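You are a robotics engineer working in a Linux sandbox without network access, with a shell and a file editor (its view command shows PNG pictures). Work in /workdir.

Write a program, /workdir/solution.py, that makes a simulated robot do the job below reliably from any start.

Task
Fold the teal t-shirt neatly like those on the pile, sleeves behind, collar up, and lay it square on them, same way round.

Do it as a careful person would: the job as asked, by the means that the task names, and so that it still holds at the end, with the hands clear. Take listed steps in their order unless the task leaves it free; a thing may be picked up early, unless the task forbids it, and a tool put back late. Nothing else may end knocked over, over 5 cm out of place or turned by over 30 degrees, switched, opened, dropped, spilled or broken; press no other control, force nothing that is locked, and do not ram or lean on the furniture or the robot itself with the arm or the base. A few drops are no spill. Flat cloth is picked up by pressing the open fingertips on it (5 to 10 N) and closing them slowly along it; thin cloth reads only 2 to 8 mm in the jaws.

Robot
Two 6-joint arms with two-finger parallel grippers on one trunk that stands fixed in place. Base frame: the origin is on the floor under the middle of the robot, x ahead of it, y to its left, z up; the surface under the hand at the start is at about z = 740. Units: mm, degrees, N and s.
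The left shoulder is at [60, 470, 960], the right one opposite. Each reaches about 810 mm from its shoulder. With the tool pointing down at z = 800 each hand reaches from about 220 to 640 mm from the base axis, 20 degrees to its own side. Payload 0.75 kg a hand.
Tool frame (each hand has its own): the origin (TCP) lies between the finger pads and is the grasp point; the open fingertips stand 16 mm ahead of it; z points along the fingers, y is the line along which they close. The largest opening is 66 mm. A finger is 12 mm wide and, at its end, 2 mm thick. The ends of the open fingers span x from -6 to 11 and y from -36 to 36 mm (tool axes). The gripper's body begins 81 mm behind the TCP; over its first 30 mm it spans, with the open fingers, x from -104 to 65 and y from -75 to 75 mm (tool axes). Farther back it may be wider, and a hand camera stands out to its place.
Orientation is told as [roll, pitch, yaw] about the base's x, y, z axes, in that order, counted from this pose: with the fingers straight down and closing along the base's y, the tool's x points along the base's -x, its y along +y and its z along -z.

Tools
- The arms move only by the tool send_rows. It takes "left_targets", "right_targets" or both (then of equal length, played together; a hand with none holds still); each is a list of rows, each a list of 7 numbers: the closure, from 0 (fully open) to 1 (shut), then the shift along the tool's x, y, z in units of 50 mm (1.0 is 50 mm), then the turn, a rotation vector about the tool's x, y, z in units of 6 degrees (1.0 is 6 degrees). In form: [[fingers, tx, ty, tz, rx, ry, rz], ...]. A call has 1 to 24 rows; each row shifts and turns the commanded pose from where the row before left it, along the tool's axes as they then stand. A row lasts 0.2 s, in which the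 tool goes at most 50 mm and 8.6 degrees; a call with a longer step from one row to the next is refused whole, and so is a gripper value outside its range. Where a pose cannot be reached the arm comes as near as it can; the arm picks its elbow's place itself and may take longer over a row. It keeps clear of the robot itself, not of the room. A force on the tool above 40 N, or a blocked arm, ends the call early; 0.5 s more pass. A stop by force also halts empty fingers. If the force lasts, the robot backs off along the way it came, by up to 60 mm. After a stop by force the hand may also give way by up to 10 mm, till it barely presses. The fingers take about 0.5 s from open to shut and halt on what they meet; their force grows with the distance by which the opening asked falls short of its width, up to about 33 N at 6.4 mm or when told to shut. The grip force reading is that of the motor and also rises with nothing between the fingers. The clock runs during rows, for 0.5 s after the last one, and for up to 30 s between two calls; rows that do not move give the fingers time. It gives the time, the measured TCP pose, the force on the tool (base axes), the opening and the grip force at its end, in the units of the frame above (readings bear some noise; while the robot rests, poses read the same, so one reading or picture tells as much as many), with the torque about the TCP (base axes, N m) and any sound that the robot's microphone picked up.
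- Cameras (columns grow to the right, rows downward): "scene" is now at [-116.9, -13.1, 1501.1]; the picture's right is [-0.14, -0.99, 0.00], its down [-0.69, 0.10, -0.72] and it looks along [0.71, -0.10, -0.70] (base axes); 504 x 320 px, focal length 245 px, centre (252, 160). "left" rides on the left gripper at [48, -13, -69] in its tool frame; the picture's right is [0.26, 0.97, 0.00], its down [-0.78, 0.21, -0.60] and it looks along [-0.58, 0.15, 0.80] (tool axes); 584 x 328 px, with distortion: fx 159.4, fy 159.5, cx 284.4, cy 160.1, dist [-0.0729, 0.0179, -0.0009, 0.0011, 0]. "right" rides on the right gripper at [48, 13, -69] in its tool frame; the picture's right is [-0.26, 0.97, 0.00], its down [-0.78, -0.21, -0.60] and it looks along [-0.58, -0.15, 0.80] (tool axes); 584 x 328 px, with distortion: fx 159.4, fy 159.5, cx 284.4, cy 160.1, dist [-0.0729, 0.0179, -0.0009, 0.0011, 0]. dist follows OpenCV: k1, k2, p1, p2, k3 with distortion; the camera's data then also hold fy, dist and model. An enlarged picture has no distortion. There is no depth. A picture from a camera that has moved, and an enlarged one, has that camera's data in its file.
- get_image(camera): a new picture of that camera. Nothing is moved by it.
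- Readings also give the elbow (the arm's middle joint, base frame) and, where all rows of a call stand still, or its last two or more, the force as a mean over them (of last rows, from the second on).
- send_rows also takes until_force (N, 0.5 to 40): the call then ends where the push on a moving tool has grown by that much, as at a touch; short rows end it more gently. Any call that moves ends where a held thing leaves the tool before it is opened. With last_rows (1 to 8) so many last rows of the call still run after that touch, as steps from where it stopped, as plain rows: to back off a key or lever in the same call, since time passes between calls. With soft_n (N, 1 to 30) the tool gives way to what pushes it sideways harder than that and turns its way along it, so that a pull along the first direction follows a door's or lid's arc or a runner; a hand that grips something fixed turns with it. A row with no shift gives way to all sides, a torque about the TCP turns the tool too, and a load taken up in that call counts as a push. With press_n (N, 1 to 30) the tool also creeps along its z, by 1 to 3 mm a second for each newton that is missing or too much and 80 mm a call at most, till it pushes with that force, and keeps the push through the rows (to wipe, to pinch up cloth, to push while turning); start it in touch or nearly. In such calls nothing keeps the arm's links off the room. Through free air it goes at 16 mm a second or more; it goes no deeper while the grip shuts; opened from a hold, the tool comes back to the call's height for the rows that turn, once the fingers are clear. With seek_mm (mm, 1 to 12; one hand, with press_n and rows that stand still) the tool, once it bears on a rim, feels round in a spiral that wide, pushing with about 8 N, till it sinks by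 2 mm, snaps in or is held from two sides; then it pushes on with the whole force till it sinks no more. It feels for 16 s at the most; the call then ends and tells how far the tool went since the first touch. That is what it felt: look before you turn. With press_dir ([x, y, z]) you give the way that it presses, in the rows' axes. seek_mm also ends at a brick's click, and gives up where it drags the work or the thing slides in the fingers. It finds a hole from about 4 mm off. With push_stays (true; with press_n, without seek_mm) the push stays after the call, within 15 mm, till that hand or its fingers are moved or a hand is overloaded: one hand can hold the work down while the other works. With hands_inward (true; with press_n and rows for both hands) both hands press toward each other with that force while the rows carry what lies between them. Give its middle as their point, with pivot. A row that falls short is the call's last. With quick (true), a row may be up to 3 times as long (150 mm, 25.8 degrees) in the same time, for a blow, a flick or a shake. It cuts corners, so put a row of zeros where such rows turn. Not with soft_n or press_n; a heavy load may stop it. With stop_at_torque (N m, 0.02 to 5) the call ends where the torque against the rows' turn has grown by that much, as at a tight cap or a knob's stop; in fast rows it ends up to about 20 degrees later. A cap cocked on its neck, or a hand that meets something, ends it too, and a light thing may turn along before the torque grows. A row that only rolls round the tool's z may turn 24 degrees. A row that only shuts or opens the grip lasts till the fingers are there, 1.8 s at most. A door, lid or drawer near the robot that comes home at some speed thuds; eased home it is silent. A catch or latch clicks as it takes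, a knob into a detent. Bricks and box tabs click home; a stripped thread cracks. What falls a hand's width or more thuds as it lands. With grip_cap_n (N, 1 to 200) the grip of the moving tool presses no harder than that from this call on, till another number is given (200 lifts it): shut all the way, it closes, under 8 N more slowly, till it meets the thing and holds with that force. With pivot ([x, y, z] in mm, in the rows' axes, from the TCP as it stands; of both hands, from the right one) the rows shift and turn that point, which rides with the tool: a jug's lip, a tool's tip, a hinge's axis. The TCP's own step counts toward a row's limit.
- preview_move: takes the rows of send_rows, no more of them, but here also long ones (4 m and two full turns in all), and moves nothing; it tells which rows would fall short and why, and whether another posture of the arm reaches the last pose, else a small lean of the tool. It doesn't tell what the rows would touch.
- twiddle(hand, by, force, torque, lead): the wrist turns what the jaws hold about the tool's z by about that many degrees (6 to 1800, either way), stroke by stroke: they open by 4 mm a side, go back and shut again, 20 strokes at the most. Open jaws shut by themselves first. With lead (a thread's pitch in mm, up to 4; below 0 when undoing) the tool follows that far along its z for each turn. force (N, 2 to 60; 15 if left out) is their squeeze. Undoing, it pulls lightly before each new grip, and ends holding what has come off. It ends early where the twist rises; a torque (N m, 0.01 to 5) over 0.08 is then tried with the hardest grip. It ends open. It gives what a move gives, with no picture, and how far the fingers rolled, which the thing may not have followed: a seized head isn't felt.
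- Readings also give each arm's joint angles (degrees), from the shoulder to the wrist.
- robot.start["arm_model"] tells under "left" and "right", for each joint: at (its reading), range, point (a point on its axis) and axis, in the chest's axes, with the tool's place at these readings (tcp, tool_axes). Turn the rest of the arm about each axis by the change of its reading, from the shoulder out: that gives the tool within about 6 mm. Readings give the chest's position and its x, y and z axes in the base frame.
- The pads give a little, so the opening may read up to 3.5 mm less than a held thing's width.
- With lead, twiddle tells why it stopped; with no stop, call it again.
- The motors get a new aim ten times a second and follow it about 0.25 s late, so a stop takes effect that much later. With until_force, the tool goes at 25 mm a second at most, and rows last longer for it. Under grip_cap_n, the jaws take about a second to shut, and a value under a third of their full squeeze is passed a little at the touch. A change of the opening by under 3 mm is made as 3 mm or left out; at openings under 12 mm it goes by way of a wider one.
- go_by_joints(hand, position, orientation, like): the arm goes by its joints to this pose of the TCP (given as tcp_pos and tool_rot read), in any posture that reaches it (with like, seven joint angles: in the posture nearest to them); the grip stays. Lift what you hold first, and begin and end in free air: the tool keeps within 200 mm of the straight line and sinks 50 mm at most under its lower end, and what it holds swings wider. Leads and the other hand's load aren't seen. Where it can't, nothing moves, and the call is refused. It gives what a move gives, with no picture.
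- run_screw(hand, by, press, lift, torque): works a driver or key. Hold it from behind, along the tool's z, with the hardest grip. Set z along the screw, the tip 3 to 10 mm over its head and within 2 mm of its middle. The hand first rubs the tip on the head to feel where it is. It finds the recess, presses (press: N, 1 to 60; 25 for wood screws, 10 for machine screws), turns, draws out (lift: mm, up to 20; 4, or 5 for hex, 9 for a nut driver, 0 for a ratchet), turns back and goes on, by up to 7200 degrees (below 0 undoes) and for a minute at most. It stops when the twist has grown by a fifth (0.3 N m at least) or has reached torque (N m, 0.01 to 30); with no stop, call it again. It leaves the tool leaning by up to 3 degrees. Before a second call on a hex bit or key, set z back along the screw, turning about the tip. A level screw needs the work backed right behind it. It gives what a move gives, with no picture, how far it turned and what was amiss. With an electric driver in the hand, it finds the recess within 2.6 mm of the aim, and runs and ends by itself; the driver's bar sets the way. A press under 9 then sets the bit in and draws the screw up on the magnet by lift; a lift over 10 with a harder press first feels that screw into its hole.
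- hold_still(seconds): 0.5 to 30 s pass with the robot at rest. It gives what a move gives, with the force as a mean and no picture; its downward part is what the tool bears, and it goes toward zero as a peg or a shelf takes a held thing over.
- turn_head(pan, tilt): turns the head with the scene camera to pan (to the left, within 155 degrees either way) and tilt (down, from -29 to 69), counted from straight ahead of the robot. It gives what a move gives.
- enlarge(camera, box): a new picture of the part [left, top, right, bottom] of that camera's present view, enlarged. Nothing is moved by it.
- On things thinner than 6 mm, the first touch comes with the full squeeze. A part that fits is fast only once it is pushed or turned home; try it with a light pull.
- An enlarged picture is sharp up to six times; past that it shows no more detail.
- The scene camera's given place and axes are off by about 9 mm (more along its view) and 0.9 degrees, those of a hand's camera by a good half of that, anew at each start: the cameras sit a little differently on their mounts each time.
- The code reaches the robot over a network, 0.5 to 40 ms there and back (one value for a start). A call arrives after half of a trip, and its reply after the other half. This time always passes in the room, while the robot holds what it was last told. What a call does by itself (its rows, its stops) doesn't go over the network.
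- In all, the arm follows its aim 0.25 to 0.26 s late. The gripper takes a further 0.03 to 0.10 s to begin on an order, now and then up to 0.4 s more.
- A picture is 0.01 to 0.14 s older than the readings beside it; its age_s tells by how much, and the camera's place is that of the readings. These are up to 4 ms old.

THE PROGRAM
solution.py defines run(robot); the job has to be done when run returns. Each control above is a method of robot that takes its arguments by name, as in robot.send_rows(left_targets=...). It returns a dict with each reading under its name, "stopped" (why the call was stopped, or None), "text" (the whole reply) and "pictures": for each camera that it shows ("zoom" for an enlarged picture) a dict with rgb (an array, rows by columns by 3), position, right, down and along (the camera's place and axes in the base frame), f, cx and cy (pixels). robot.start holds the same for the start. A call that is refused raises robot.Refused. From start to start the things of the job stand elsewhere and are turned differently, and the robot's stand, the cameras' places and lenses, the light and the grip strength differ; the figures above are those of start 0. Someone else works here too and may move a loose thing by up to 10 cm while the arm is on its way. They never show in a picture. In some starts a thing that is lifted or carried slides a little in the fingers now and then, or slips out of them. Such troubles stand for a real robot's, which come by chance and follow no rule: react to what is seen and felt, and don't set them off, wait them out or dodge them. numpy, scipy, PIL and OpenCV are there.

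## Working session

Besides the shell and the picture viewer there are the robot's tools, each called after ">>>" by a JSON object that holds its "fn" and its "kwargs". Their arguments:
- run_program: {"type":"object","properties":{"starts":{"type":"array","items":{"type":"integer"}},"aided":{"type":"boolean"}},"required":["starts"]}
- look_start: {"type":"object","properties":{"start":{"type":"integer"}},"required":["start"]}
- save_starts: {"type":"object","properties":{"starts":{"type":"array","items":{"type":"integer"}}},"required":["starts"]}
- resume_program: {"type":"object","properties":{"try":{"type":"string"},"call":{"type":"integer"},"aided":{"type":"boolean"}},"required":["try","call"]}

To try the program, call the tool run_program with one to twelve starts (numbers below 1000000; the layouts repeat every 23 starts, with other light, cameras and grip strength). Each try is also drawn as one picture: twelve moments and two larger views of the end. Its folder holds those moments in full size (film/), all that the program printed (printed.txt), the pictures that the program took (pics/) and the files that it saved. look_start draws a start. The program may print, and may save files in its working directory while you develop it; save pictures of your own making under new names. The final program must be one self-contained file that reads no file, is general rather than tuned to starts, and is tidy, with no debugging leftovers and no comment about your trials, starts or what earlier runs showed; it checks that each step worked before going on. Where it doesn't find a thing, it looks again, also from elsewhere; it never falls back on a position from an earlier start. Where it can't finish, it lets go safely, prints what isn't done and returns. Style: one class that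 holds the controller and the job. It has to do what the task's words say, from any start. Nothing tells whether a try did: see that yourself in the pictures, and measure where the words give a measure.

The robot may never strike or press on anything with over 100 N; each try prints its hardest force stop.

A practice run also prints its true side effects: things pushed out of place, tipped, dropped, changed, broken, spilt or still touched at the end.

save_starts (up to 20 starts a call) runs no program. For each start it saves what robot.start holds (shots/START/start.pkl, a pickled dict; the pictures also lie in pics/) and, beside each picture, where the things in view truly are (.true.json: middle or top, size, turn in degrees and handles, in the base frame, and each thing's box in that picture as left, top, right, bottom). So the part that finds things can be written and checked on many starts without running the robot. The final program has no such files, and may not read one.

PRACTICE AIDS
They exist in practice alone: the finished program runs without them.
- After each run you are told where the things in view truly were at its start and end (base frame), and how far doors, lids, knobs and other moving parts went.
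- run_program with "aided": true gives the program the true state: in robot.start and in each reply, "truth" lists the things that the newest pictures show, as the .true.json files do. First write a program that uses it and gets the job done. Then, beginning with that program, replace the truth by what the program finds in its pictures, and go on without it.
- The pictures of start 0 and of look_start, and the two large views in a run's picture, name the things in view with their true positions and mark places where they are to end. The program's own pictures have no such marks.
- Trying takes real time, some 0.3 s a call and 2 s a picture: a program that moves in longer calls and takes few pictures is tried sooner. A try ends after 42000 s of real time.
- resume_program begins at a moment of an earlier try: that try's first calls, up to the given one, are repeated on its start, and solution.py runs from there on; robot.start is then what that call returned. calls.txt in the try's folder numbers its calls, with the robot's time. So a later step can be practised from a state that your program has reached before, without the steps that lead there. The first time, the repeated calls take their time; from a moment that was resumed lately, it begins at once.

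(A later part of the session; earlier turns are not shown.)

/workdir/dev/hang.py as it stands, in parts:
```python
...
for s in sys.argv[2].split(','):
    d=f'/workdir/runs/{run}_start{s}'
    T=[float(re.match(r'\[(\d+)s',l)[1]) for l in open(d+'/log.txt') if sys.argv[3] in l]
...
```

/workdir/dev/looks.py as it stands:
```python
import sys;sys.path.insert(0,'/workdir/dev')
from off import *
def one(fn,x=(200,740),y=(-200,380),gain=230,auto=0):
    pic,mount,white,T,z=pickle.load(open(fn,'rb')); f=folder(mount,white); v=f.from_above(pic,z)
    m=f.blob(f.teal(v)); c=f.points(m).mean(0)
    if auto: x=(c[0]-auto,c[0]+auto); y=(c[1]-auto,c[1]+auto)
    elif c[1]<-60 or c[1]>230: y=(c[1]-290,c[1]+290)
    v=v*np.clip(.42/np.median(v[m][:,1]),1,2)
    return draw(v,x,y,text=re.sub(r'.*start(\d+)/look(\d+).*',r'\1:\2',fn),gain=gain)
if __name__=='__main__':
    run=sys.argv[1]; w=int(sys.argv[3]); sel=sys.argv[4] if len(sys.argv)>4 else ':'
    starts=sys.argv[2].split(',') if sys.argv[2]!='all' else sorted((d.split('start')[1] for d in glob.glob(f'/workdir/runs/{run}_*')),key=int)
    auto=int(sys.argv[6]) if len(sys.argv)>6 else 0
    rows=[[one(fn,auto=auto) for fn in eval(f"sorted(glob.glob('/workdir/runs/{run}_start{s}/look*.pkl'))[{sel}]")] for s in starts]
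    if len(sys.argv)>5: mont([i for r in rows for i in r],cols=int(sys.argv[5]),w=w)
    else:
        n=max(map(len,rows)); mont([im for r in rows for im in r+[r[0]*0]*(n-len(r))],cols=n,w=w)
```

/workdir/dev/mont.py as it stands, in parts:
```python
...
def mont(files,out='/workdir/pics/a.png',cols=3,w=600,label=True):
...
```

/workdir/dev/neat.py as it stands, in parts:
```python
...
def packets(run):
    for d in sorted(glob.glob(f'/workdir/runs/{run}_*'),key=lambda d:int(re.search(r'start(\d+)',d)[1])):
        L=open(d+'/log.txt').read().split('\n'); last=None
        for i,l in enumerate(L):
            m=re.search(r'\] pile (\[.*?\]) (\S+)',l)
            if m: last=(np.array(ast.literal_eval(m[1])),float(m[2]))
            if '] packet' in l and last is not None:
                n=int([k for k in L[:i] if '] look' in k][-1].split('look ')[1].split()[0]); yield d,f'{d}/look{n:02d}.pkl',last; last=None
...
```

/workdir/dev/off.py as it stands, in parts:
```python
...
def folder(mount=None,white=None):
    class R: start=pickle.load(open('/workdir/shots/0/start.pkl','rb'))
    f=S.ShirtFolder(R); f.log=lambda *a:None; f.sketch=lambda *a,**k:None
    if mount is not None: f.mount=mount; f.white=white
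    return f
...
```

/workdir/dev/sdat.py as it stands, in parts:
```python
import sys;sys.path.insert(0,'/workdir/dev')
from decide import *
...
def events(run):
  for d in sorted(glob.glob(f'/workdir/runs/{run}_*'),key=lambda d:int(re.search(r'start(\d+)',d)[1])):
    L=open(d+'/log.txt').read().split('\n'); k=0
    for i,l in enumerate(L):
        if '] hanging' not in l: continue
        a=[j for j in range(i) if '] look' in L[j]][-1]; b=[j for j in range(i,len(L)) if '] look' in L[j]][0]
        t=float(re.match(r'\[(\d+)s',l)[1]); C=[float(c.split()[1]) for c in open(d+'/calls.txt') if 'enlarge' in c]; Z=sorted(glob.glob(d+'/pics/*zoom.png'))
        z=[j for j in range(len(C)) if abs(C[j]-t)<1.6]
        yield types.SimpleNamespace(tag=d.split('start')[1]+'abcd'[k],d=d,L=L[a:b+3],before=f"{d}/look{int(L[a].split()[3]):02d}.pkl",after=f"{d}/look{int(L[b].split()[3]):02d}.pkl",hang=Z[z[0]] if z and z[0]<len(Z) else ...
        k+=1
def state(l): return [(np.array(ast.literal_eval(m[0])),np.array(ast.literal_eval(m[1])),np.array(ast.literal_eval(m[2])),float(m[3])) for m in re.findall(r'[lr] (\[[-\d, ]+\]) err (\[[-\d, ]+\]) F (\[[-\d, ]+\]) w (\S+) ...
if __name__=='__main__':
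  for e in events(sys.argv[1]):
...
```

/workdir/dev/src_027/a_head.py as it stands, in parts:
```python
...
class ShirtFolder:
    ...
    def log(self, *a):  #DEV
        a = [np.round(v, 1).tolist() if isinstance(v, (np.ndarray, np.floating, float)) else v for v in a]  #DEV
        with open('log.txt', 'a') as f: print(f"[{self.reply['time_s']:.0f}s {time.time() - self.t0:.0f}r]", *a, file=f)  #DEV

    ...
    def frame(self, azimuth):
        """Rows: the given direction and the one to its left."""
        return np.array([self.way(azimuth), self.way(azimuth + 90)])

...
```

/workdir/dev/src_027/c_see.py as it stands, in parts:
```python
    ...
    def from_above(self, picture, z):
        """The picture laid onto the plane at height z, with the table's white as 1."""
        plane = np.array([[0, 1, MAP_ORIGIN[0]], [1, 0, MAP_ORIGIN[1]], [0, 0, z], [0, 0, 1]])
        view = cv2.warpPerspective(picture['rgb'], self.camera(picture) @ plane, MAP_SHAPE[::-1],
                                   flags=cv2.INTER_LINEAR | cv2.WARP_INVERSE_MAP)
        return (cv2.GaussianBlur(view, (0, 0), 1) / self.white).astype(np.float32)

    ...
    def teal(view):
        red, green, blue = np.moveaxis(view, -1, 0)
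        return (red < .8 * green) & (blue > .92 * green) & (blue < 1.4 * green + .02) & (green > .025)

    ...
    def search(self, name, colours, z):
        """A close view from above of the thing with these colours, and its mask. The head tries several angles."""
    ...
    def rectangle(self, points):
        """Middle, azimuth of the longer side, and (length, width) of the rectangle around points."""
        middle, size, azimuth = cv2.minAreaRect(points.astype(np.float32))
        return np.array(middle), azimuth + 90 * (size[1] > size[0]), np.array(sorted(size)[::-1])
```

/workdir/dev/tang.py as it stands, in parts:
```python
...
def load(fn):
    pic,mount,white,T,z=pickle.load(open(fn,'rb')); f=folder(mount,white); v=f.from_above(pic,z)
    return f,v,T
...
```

View /workdir/pics/a.png

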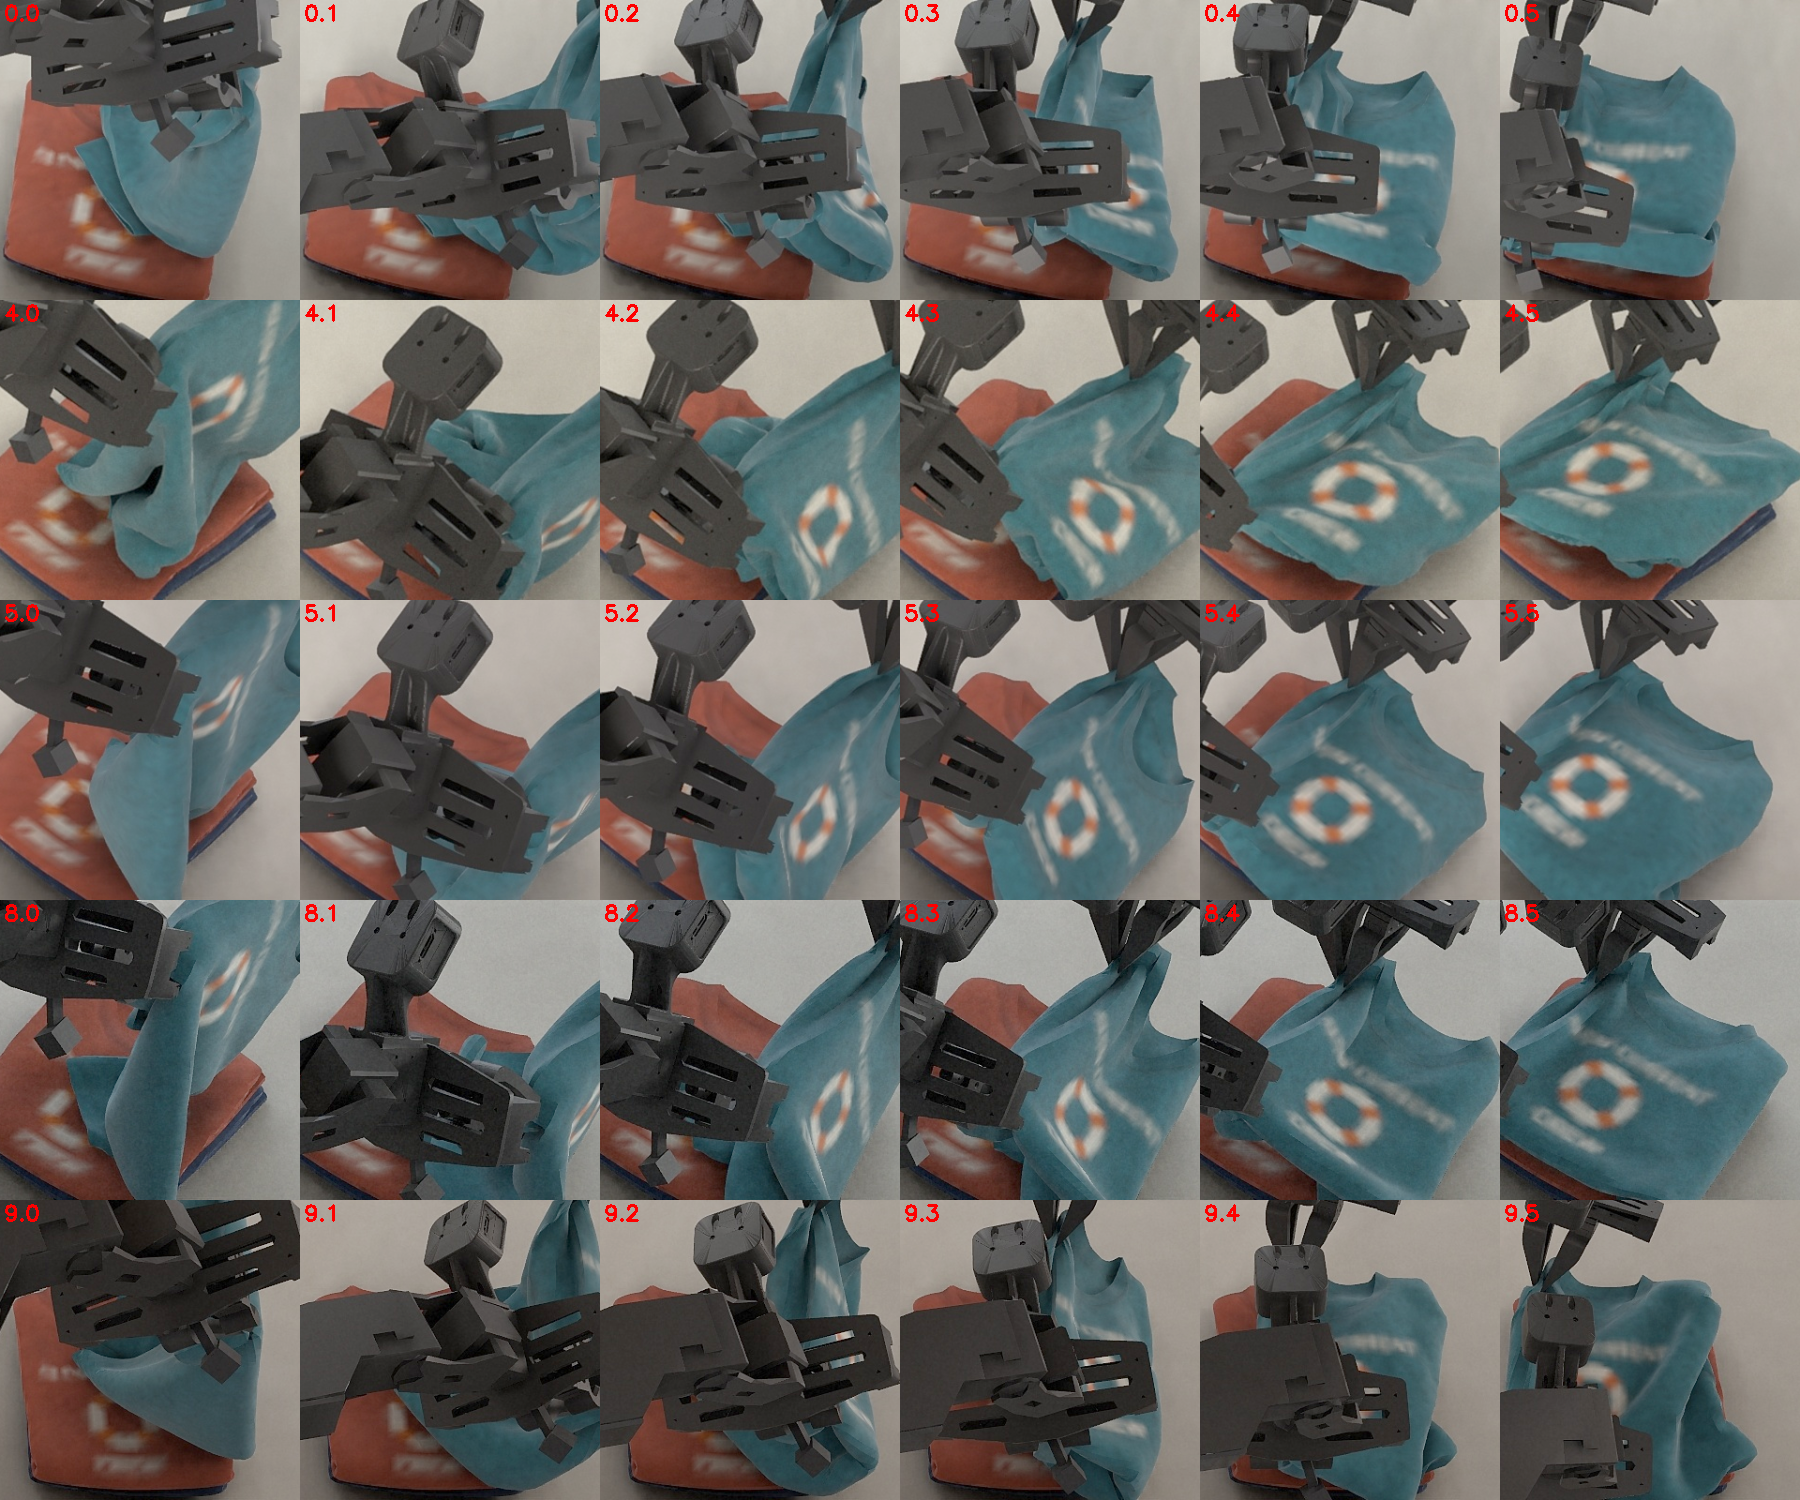

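```bash
cd /workdir; cat > dev/tests.py <<'E'
import sys;sys.path.insert(0,'/workdir/dev')
from sdat import *
def aligned(fn,pile,n=300):
    pic,mount,white,T,z=pickle.load(open(fn,'rb')); f=folder(mount,white); v=f.from_above(pic,z); m=f.teal(v); F=f.frame(pile[1])
    M=np.array([[-F[1,1],-F[0,1],0],[-F[1,0],-F[0,0],0]]); c=(pile[0]-S.MAP_ORIGIN)[::-1]; M[:,2]=c-M[:,:2]@[n/2,n/2]
    v=v*np.clip(.5/np.median(v[m][:,1]),1,3); im=cv2.warpAffine(np.clip(v*230,0,255).astype(np.uint8)[:,:,::-1],M,(n,n),flags=cv2.WARP_INVERSE_MAP|cv2.INTER_LINEAR)
    cv2.rectangle(im,(n//2-94,n//2-114),(n//2+94,n//2+114),(0,255,255),1); return im
def tests(run,s):
    d=f'/workdir/runs/{run}_start{s}'; name=None
    for l in open(d+'/log.txt'):
        m=re.search(r'\] pile (\[.*?\]) (\S+)',l)
        if m: pile=(np.array(ast.literal_eval(m[1])),float(m[2]))
        if '] test ' in l: name=l.split()[3]
        if '] look ' in l and name: yield name,f"{d}/look{int(l.split()[3]):02d}.pkl",pile; name='free' if name!='free' and '] packet' not in l and LAST==name else None
LAST=sys.argv[3] if len(sys.argv)>3 else ''
if __name__=='__main__':
    rows=[]
    for s in sys.argv[2].split(','):
        row=[]
        for name,fn,pile in tests(sys.argv[1],s):
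            im=aligned(fn,pile,320); cv2.putText(im,f'{s} {name}',(3,24),0,.9,(0,0,255),2); row.append(im)
        rows.append(row)
    n=max(map(len,rows)); mont([im for r in rows for im in r+[r[0]*0]*(n-len(r))],cols=n,w=min(260,1980//n))
E
python3 dev/tests.py 030 0,1,3,4,5,6,8,9,15 old2
```

```text
(no output)
```

View /workdir/pics/a.png

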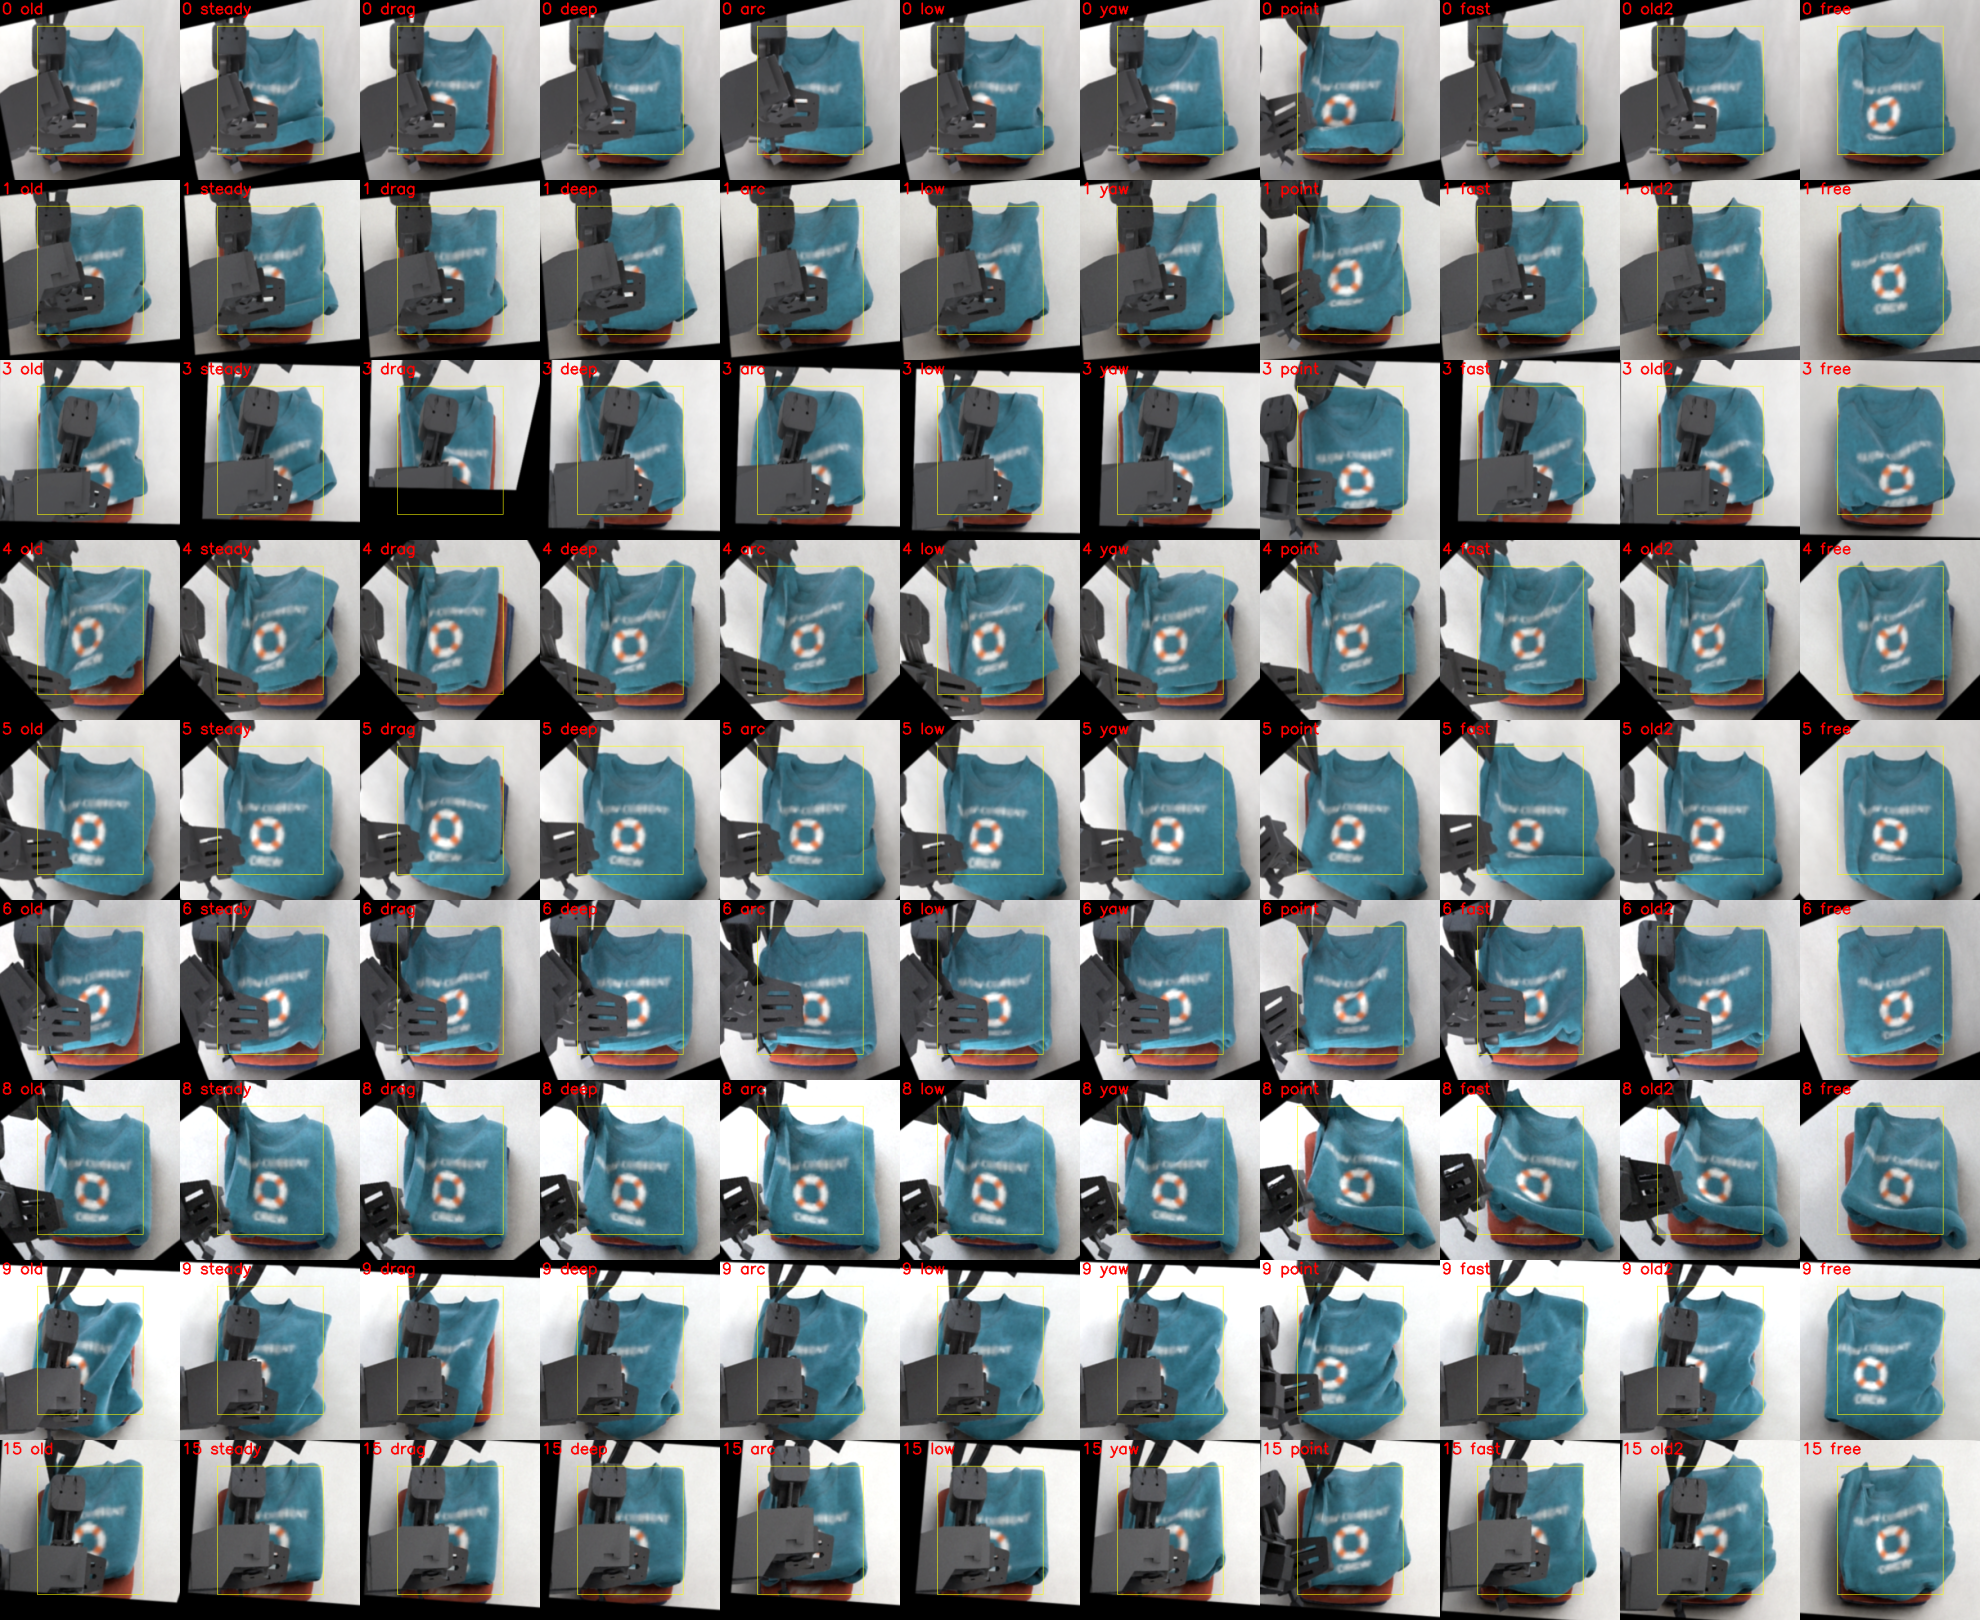

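```bash
cd /workdir; cat > dev/held.py <<'E'
import sys;sys.path.insert(0,'/workdir/dev')
from sdat import *
for run in sys.argv[1:]:
  for e in events(run):
    i=[k for k,l in enumerate(e.L) if '] hanging' in l][0]
    if '{' not in e.L[i]: print(run,e.tag,'no truth'); continue
    T=ast.literal_eval('{'+e.L[i].split('{',1)[1]); C=state([l for l in e.L[:i] if '] carried' in l][-1]); E=state([l for l in e.L if '] eased' in l][-1])
    l,r=C[0][0].astype(float),C[1][0].astype(float); u=(r-l)[:2]/np.linalg.norm((r-l)[:2]); n=np.array([-u[1],u[0]])
    loc=lambda p:[int((p[:2]-l[:2])@u),int((p[:2]-l[:2])@n),int(p[2]-(l[2]+r[2])/2)]
    oc=np.array(T['own_corners'])
    print(run,e.tag,'w',E[0][3],E[1][3],'>',C[0][3],C[1][3],'span',round(np.linalg.norm(r-l)),'hemL',loc(oc[0]),'hemR',loc(oc[1]),'neck',loc(np.array(T['neck'])),'c',loc(np.array(T['centre'])))
E
python3 dev/held.py 027 030 | sed 's/, /,/g'; python3 - <<'E'
import sys;sys.path.insert(0,'/workdir/dev')
from sdat import *
ims=[]
for e in events('030'):
    im=cv2.imread(e.hang); im=np.clip(255*(im/255.)**.7,0,255).astype(np.uint8); cv2.putText(im,e.tag,(4,40),0,1.3,(0,0,255),3); ims.append(im)
mont(ims,cols=5,w=380)
E
```

```text
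027 0a w 6.9 4.8 > 6.7 4.8 span 169 hemL [186,1,-32] hemR [154,37,-245] neck [203,-7,-78] c [83,2,-105]
027 1a w 8.1 5.9 > 4.7 5.9 span 173 hemL [185,3,-56] hemR [157,19,-244] neck [208,-13,-76] c [87,-3,-107]
027 3a w 5.6 3.9 > 5.3 3.9 span 186 hemL [204,-5,-14] hemR [206,13,-242] neck [196,-16,-86] c [94,-2,-114]
027 4a w 5.9 6.2 > 5.9 5.9 span 172 hemL [198,5,-14] hemR [205,25,-232] neck [214,-15,-70] c [103,-1,-107]
027 5a w 5.9 4.0 > 5.7 3.8 span 178 hemL [170,14,-56] hemR [128,61,-232] neck [215,-13,-81] c [87,0,-106]
027 5b w 6.3 3.8 > 6.3 3.6 span 165 hemL [179,7,-63] hemR [163,39,-229] neck [205,-21,-62] c [86,-1,-102]
027 5c w 6.3 4.0 > 6.3 3.8 span 163 hemL [167,3,-55] hemR [152,48,-218] neck [206,-20,-71] c [83,-5,-105]
027 6a w 7.8 5.1 > 4.3 5.1 span 176 hemL [205,8,-48] hemR [198,16,-226] neck [206,-14,-81] c [98,-2,-105]
027 8a w 6.2 4.5 > 5.3 4.2 span 179 hemL [175,8,-69] hemR [161,58,-224] neck [215,-10,-80] c [94,0,-105]
027 8b w 3.4 4.8 > 3.1 4.2 span 164 hemL [166,-6,-70] hemR [117,66,-199] neck [206,-13,-72] c [84,-5,-105]
027 8c w 4.5 4.5 > 4.5 4.2 span 170 hemL [158,8,-80] hemR [127,61,-204] neck [212,-12,-74] c [85,-2,-104]
027 8d w 4.8 4.8 > 4.8 4.8 span 167 hemL [174,4,-62] hemR [166,32,-222] neck [208,-9,-76] c [87,-2,-103]
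027 9a w 3.6 3.2 > 3.5 3.2 span 184 hemL [-8,38,-195] hemR [4,9,-301] neck [222,-18,-59] c [70,-5,-122]
027 9b w 4.3 4.2 > 4.3 4.0 span 184 hemL [202,3,-27] hemR [189,15,-245] neck [223,-21,-62] c [105,-1,-104]
027 9c w 4.3 4.8 > 4.2 4.7 span 154 hemL [183,5,-38] hemR [181,14,-241] neck [198,-14,-63] c [87,-2,-102]
027 10a w 6.4 2.9 > 6.2 2.9 span 166 hemL [184,5,-46] hemR [156,66,-234] neck [206,-14,-78] c [87,2,-116]
027 10b w 6.3 2.8 > 5.7 2.7 span 164 hemL [185,11,-51] hemR [160,48,-250] neck [197,-12,-76] c [84,2,-120]
027 10c w 4.9 3.1 > 4.8 2.9 span 158 hemL [4,29,-188] hemR [69,10,-311] neck [199,-13,-72] c [62,1,-129]
027 10d w 7.8 2.9 > 2.7 2.9 span 165 hemL [190,16,-36] hemR [139,84,-246] neck [210,-9,-64] c [91,3,-118]
027 13a w 5.5 6.9 > 5.3 4.1 span 171 hemL [177,21,-69] hemR [172,34,-231] neck [206,-10,-84] c [86,3,-105]
027 15a w 4.6 4.1 > 4.3 4.1 span 176 hemL [212,4,-47] hemR [193,25,-244] neck [207,-7,-69] c [99,0,-110]
027 15b w 3.5 3.5 > 3.2 3.5 span 173 hemL [-9,-20,-218] hemR [24,38,-329] neck [216,-35,-66] c [75,1,-152]
027 15c w 5.2 4.1 > 4.1 4.1 span 175 hemL [201,9,-39] hemR [215,4,-229] neck [212,-18,-64] c [105,-2,-105]
027 15d w 5.2 6.7 > 4.9 5.8 span 173 hemL [194,4,-60] hemR [183,5,-239] neck [211,-15,-58] c [95,-3,-105]
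027 16a w 7.0 2.5 > 6.7 2.4 span 169 hemL [2,58,-199] hemR [74,10,-312] neck [193,-6,-84] c [51,3,-134]
027 16b w 3.4 3.8 > 3.4 3.6 span 162 hemL [191,29,-35] hemR [164,27,-271] neck [194,-8,-71] c [86,1,-115]
030 0a w 6.3 8.4 > 6.1 4.8 span 169 hemL [193,0,-33] hemR [156,16,-248] neck [203,-22,-64] c [88,-5,-102]
030 1a w 5.0 8.1 > 4.7 4.7 span 167 hemL [174,5,-62] hemR [162,10,-235] neck [202,-16,-74] c [83,-3,-104]
030 3a w 4.8 3.1 > 4.5 3.1 span 178 hemL [209,7,-32] hemR [205,13,-248] neck [181,-11,-70] c [86,-2,-109]
030 4a w 7.8 4.0 > 4.0 4.0 span 161 hemL [179,3,-68] hemR [141,55,-240] neck [203,-24,-77] c [85,-1,-116]
030 5a w 5.9 3.8 > 5.9 3.8 span 177 hemL [169,0,-55] hemR [145,41,-238] neck [208,-32,-74] c [88,-4,-103]
030 6a w 4.7 7.0 > 4.3 4.7 span 168 hemL [196,3,-33] hemR [184,18,-247] neck [206,-22,-69] c [94,-4,-108]
030 8a w 6.2 5.6 > 6.2 5.6 span 170 hemL [189,2,-57] hemR [177,26,-233] neck [213,-14,-71] c [94,-6,-103]
030 9a w 4.3 3.5 > 4.2 3.4 span 176 hemL [177,0,-53] hemR [136,56,-232] neck [217,-22,-53] c [91,0,-102]
030 15a w 4.3 4.9 > 4.3 4.9 span 162 hemL [195,6,-59] hemR [198,12,-240] neck [201,-8,-65] c [93,-2,-108]
030 16a w 4.3 2.9 > 4.3 2.9 span 170 hemL [10,17,-198] hemR [20,14,-315] neck [190,-5,-83] c [49,2,-129]
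```

View /workdir/pics/a.png

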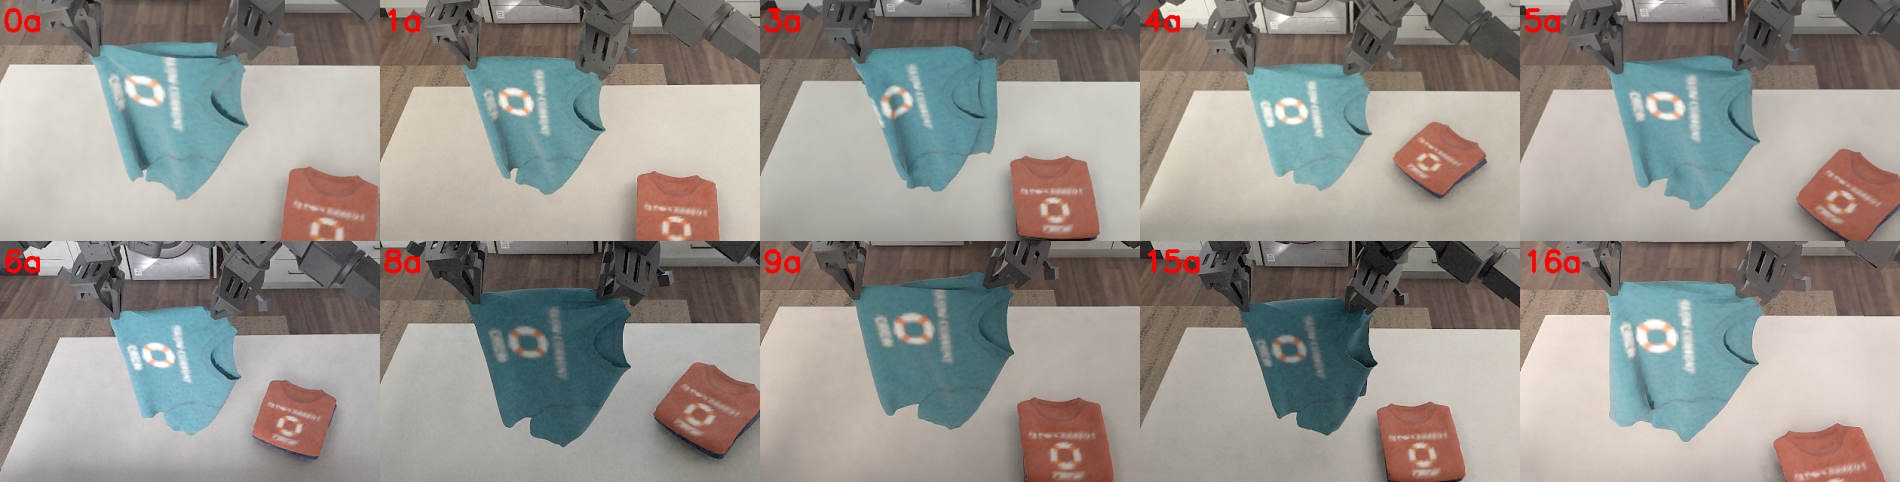

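```bash
cd /workdir; wc -l dev/src/*; cat dev/build.sh; cat dev/src/a_head.py dev/src/b_move.py
```

```text
  133 dev/src/a_head.py
   62 dev/src/b_move.py
  142 dev/src/c_see.py
  127 dev/src/d_pile.py
   97 dev/src/e_shirt.py
  133 dev/src/f_hold.py
  257 dev/src/g_job.py
    4 dev/src/t_x.py
  955 total
cd /workdir; cat dev/src/[a-r]_*.py > solution.py; python3 -m py_compile solution.py && wc -l solution.py
"""Folds the teal t-shirt and lays it on the pile of folded shirts.

Lengths are in mm and angles in degrees, in the base frame. A hand's place is that of its
fingertips. Left and right of the shirt are as seen with its front up and its collar far.
"""
import itertools
from contextlib import suppress
from types import SimpleNamespace
import time  #DEV

import cv2
import numpy as np
from scipy.ndimage import map_coordinates
from scipy.optimize import least_squares
from scipy.spatial.transform import Rotation

HANDS = ('left', 'right')
SIDE = {'left': 1., 'right': -1.}
SHOULDER = {'left': np.array([60., 470., 960.]), 'right': np.array([60., -470., 960.])}
PARK = {'left': np.array([300., 640., 1034.]), 'right': np.array([300., -640., 1034.])}
DOWN = np.diag([-1., 1., -1.])      # tool axes with the fingers straight down
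TIP = 16.                           # from the TCP to the fingertips
WRIST = 216.                        # from the wrist to the fingertips
ARM = 606.                          # from the shoulder to the wrist, stretched out
JAWS = 66.
GRIPPER = np.array(list(itertools.product((-104., 65.), (-75., 75.), (-97., -130.))))    # its body, from the fingertips
TABLE = 740.
NEAREST = 232.                      # fingertips stay this far ahead, clear of the robot's deck
HEAD_POSES = ((0., 50.), (-25., 55.), (25., 55.), (0., 62.))
MAP_ORIGIN = np.array([140., -620.])    # views from above: row = x, column = y, 1 mm a pixel
MAP_SHAPE = (760, 1240)
PILE_HEIGHT = 42.
PILE_SIZE = np.array([229., 189.])
PILE_GYRATION = 105.
STAND_OFF = 38.                     # from where a pushing hand comes down to where it meets the pile
PACKET_LEVEL = TABLE + PILE_HEIGHT + 18     # where the folded shirt is widest when it lies on the pile
BODY = 156.                         # half the width of the shirt's body
FOLD = 90.                          # from the shirt's centre line to each side fold
HEM = -293.                         # along the shirt, from the middle of its print
CREASE = -76.
COLLAR = 133.
SHOULDER_LINE = ((0, 40, 52, 132, 160), (COLLAR - 13, COLLAR - 8, COLLAR, COLLAR - 33, COLLAR - 42))


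def run(robot):
    ShirtFolder(robot).run()


class ShirtFolder:
    def __init__(self, robot):
        self.robot = robot
        self.reply = robot.start
        self.aim = {h: self.measured(h) for h in HANDS}
        self.opening = {h: JAWS for h in HANDS}
        self.yaw = {}                   # of each holding hand, from the line between the hands
        self.misses = 0
        self.ends = []                  # where the shirt was last let go, the newer tip first
        self.head = None
        self.overview = None
        self.mount = np.zeros(6)
        self.white = np.ones(3)
        self.table = np.ones(MAP_SHAPE, bool)
        self.near = NEAREST
        self.pile = None                # its middle and the azimuth of its collar
        self.home = None                # the same before it was first pushed
        self.t0 = time.time(); self.truth = []; self.shots = 0  #DEV

    def log(self, *a):  #DEV
        a = [np.round(v, 1).tolist() if isinstance(v, (np.ndarray, np.floating, float)) else v for v in a]  #DEV
        with open('log.txt', 'a') as f: print(f"[{self.reply['time_s']:.0f}s {time.time() - self.t0:.0f}r]", *a, file=f)  #DEV

    def say(self, tag):  #DEV
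        self.log(tag, *[f"| {h[0]} {np.round(self.measured(h)[0]).astype(int).tolist()} err {np.round(self.measured(h)[0] - self.aim[h][0]).astype(int).tolist()} F {np.round(self.reply[h + '_contact_force']).astype(int).tolist()} w {self.reply[h + '_grip_width']} g {self.reply[h + '_gripper_force']:.0f}" for h in HANDS])  #DEV

    def true(self, name):  #DEV
        return next(({k: np.array(v).tolist() for k, v in t.items() if k in ('centre', 'yaw', 'own_corners', 'neck', 'lies_open', 'top_z', 'corners')} for t in self.truth if name in t['name']), None)  #DEV

    def sketch(self, tag, view, points=(), lines=()):  #DEV
        im = np.clip(view * 215, 0, 255).astype(np.uint8)[:, :, ::-1].copy()  #DEV
        px = lambda p: tuple(int(v) for v in (np.asarray(p)[:2] - MAP_ORIGIN)[::-1])  #DEV
        for l in lines: cv2.polylines(im, [np.array([px(p) for p in l])], True, (0, 255, 255), 1)  #DEV
        for p in points: cv2.circle(im, px(p), 5, (0, 0, 255), -1)  #DEV
        self.shots += 1; cv2.imwrite(f'v{self.shots:02d}_{tag}.jpg', im[::-1, ::-1])  #DEV

    # ---------------------------------------------------------------- geometry

    @staticmethod
    def way(azimuth):
        return np.array([np.cos(np.radians(azimuth)), np.sin(np.radians(azimuth))])

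    @staticmethod
    def azimuth(vector):
        return float(np.degrees(np.arctan2(vector[1], vector[0])))

    @staticmethod
    def wrap(angle, period=360.):
        return (angle + period / 2) % period - period / 2

    def frame(self, azimuth):
        """Rows: the given direction and the one to its left."""
        return np.array([self.way(azimuth), self.way(azimuth + 90)])

    def tilt(self, toward, angle):
        """The turn that makes fingers which point down point toward an azimuth."""
        return Rotation.from_rotvec(np.array([*self.way(toward - 90), 0]) * np.radians(angle)).as_matrix()

    def tool(self, yaw, lean=0.):
        """Tool axes for jaws that close level and across the azimuth yaw."""
        return self.tilt(yaw, lean) @ Rotation.from_euler('z', yaw, degrees=True).as_matrix() @ DOWN

    @staticmethod
    def strain(hand, place, fingers):
        """How far the arm is past its limits with the fingers pointing these ways; below 0 it is at ease."""
        wrist = place - WRIST * fingers - SHOULDER[hand]
        level, length = np.linalg.norm(wrist[..., :2], axis=-1), np.linalg.norm(wrist, axis=-1)
        rise, elbow = np.degrees([np.arctan2(wrist[..., 2], level), np.arccos(np.minimum(1, length / ARM))])
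        dip = np.degrees(np.arctan2(-fingers[..., 2], (fingers[..., :2] * wrist[..., :2]).sum(-1) / level))
        bend = dip + rise - elbow
        return np.max([length - ARM + 18, 4 * (12.5 - rise - elbow), 2 * (14 - bend), 2 * (bend - 120)], 0)

    def gap(self, poses):
        """The room between the two grippers' bodies."""
        left, right = (place + GRIPPER @ axes.T for place, axes in (poses[h] for h in HANDS))
        ways = self.way(np.arange(0, 360, 5))
        return ((left[:, :2] @ ways).min(0) - (right[:, :2] @ ways).max(0)).max()

    def pose(self, hand, place, axes):
        """The asked pose, with the tool tilted from or toward the shoulder as far as the arm needs."""
        place, angles = np.array(place, float), np.arange(-45, 88)
        tilts = self.tilt(self.azimuth(place - SHOULDER[hand]), angles[:, None]) @ axes
        strain = np.maximum(self.strain(hand, place, tilts[..., 2]), 1000 * (tilts[:, 2, 2] + .05))
        return place, tilts[np.argmin(100 * strain.clip(0) + np.abs(angles))]

    # ---------------------------------------------------------------- moving

    def measured(self, hand):
        axes = Rotation.from_euler('xyz', self.reply[hand + '_tool_rot'], degrees=True).as_matrix() @ DOWN
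        return np.array(self.reply[hand + '_tcp_pos']) + TIP * axes[:, 2], axes

    def move(self, *legs, step=48., rows=1, opening=None, **options):
        """Goes through the legs, each a dict of hand: pose. False if the robot stopped early."""
        hands = [h for h in HANDS if any(h in leg for leg in legs)]
        at = {h: (self.aim[h][0] - TIP * self.aim[h][1][:, 2], self.aim[h][1]) for h in hands}
        table = {h: [] for h in hands}
        for h in hands:
            self.opening[h] = self.opening[h] if opening is None else opening
        for leg in legs:
            self.aim.update(leg)
            shift = {h: self.aim[h][0] - TIP * self.aim[h][1][:, 2] - at[h][0] for h in hands}
            turn = {h: Rotation.from_matrix(at[h][1].T @ self.aim[h][1]).as_rotvec() for h in hands}
            count = int(np.ceil(max(rows, *(np.linalg.norm(v) / step for v in shift.values()),
                                    *(np.degrees(np.linalg.norm(v)) / 8.4 / max(1, step / 50) for v in turn.values()))))
            for h, _ in itertools.product(hands, range(count)):
                place, axes = at[h]
                table[h].append([1 - self.opening[h] / JAWS, *(axes.T @ shift[h] / count / 50).tolist(),
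                                 *(np.degrees(turn[h]) / count / 6).tolist()])
                at[h] = place + shift[h] / count, axes @ Rotation.from_rotvec(turn[h] / count).as_matrix()
        for first in range(0, len(table[hands[0]]), 24):
            self.reply = self.robot.send_rows(**{h + '_targets': table[h][first:first + 24] for h in hands}, **options)
            if self.reply['stopped'] or 'out of reach' in self.reply['text']:
                self.log('STOP', (self.reply['stopped'] or '')[:110], [l[:150] for l in self.reply['text'].split('\n') if 'out of reach' in l])  #DEV
                self.aim.update({h: self.measured(h) for h in hands})
                return False
        return True

    def shifted(self, hands, by):
        return {h: (self.aim[h][0] + by, self.aim[h][1]) for h in hands}

    def park(self, hands=HANDS):
        """Lifts the hands and takes them out of the camera's way."""
        raised = {h: self.pose(h, np.maximum(self.aim[h][0], [-np.inf, -np.inf, TABLE + 150]), self.aim[h][1]) for h in hands}
        self.move(raised, {h: (PARK[h], DOWN) for h in hands})
        for h in hands:
            with suppress(self.robot.Refused):
                self.reply = self.robot.go_by_joints(hand=h, position=(PARK[h] + [0, 0, TIP]).tolist(), orientation=[0, 0, 0])
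                self.aim[h] = PARK[h], DOWN

    def touch_down(self, goals, opening, force):
        """Sets the fingertips down at the goals, hand: (place, axes), and presses."""
        poses = {h: self.pose(h, *goal) for h, goal in goals.items()}
        self.move({h: self.pose(h, place + [0, 0, 130], axes) for h, (place, axes) in poses.items()},
                  {h: (place + [0, 0, 40], axes) for h, (place, axes) in poses.items()}, opening=opening)
        lag = {h: np.clip(self.aim[h][0] - self.measured(h)[0], -12, 12) * [1, 1, 0] for h in goals}
        self.move({h: (place + lag[h] + [0, 0, 7 + 14 * np.linalg.norm(axes[:2, 2])], axes) for h, (place, axes) in poses.items()}, rows=3)
        self.say('near')  #DEV
        for _ in range(6):
            heights = {h: self.measured(h)[0][2] for h in goals}
            self.move(self.shifted(goals, [0, 0, -2.5]), rows=3, press_n=force)
            for h in goals:
                place, axes = self.aim[h]
                self.aim[h] = place + axes[:, 2] * (self.measured(h)[0][2] - 2 - place[2]) / axes[2, 2], axes
            if all(heights[h] - self.measured(h)[0][2] < 4 for h in goals):
                break
        self.say('pressed')  #DEV
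```

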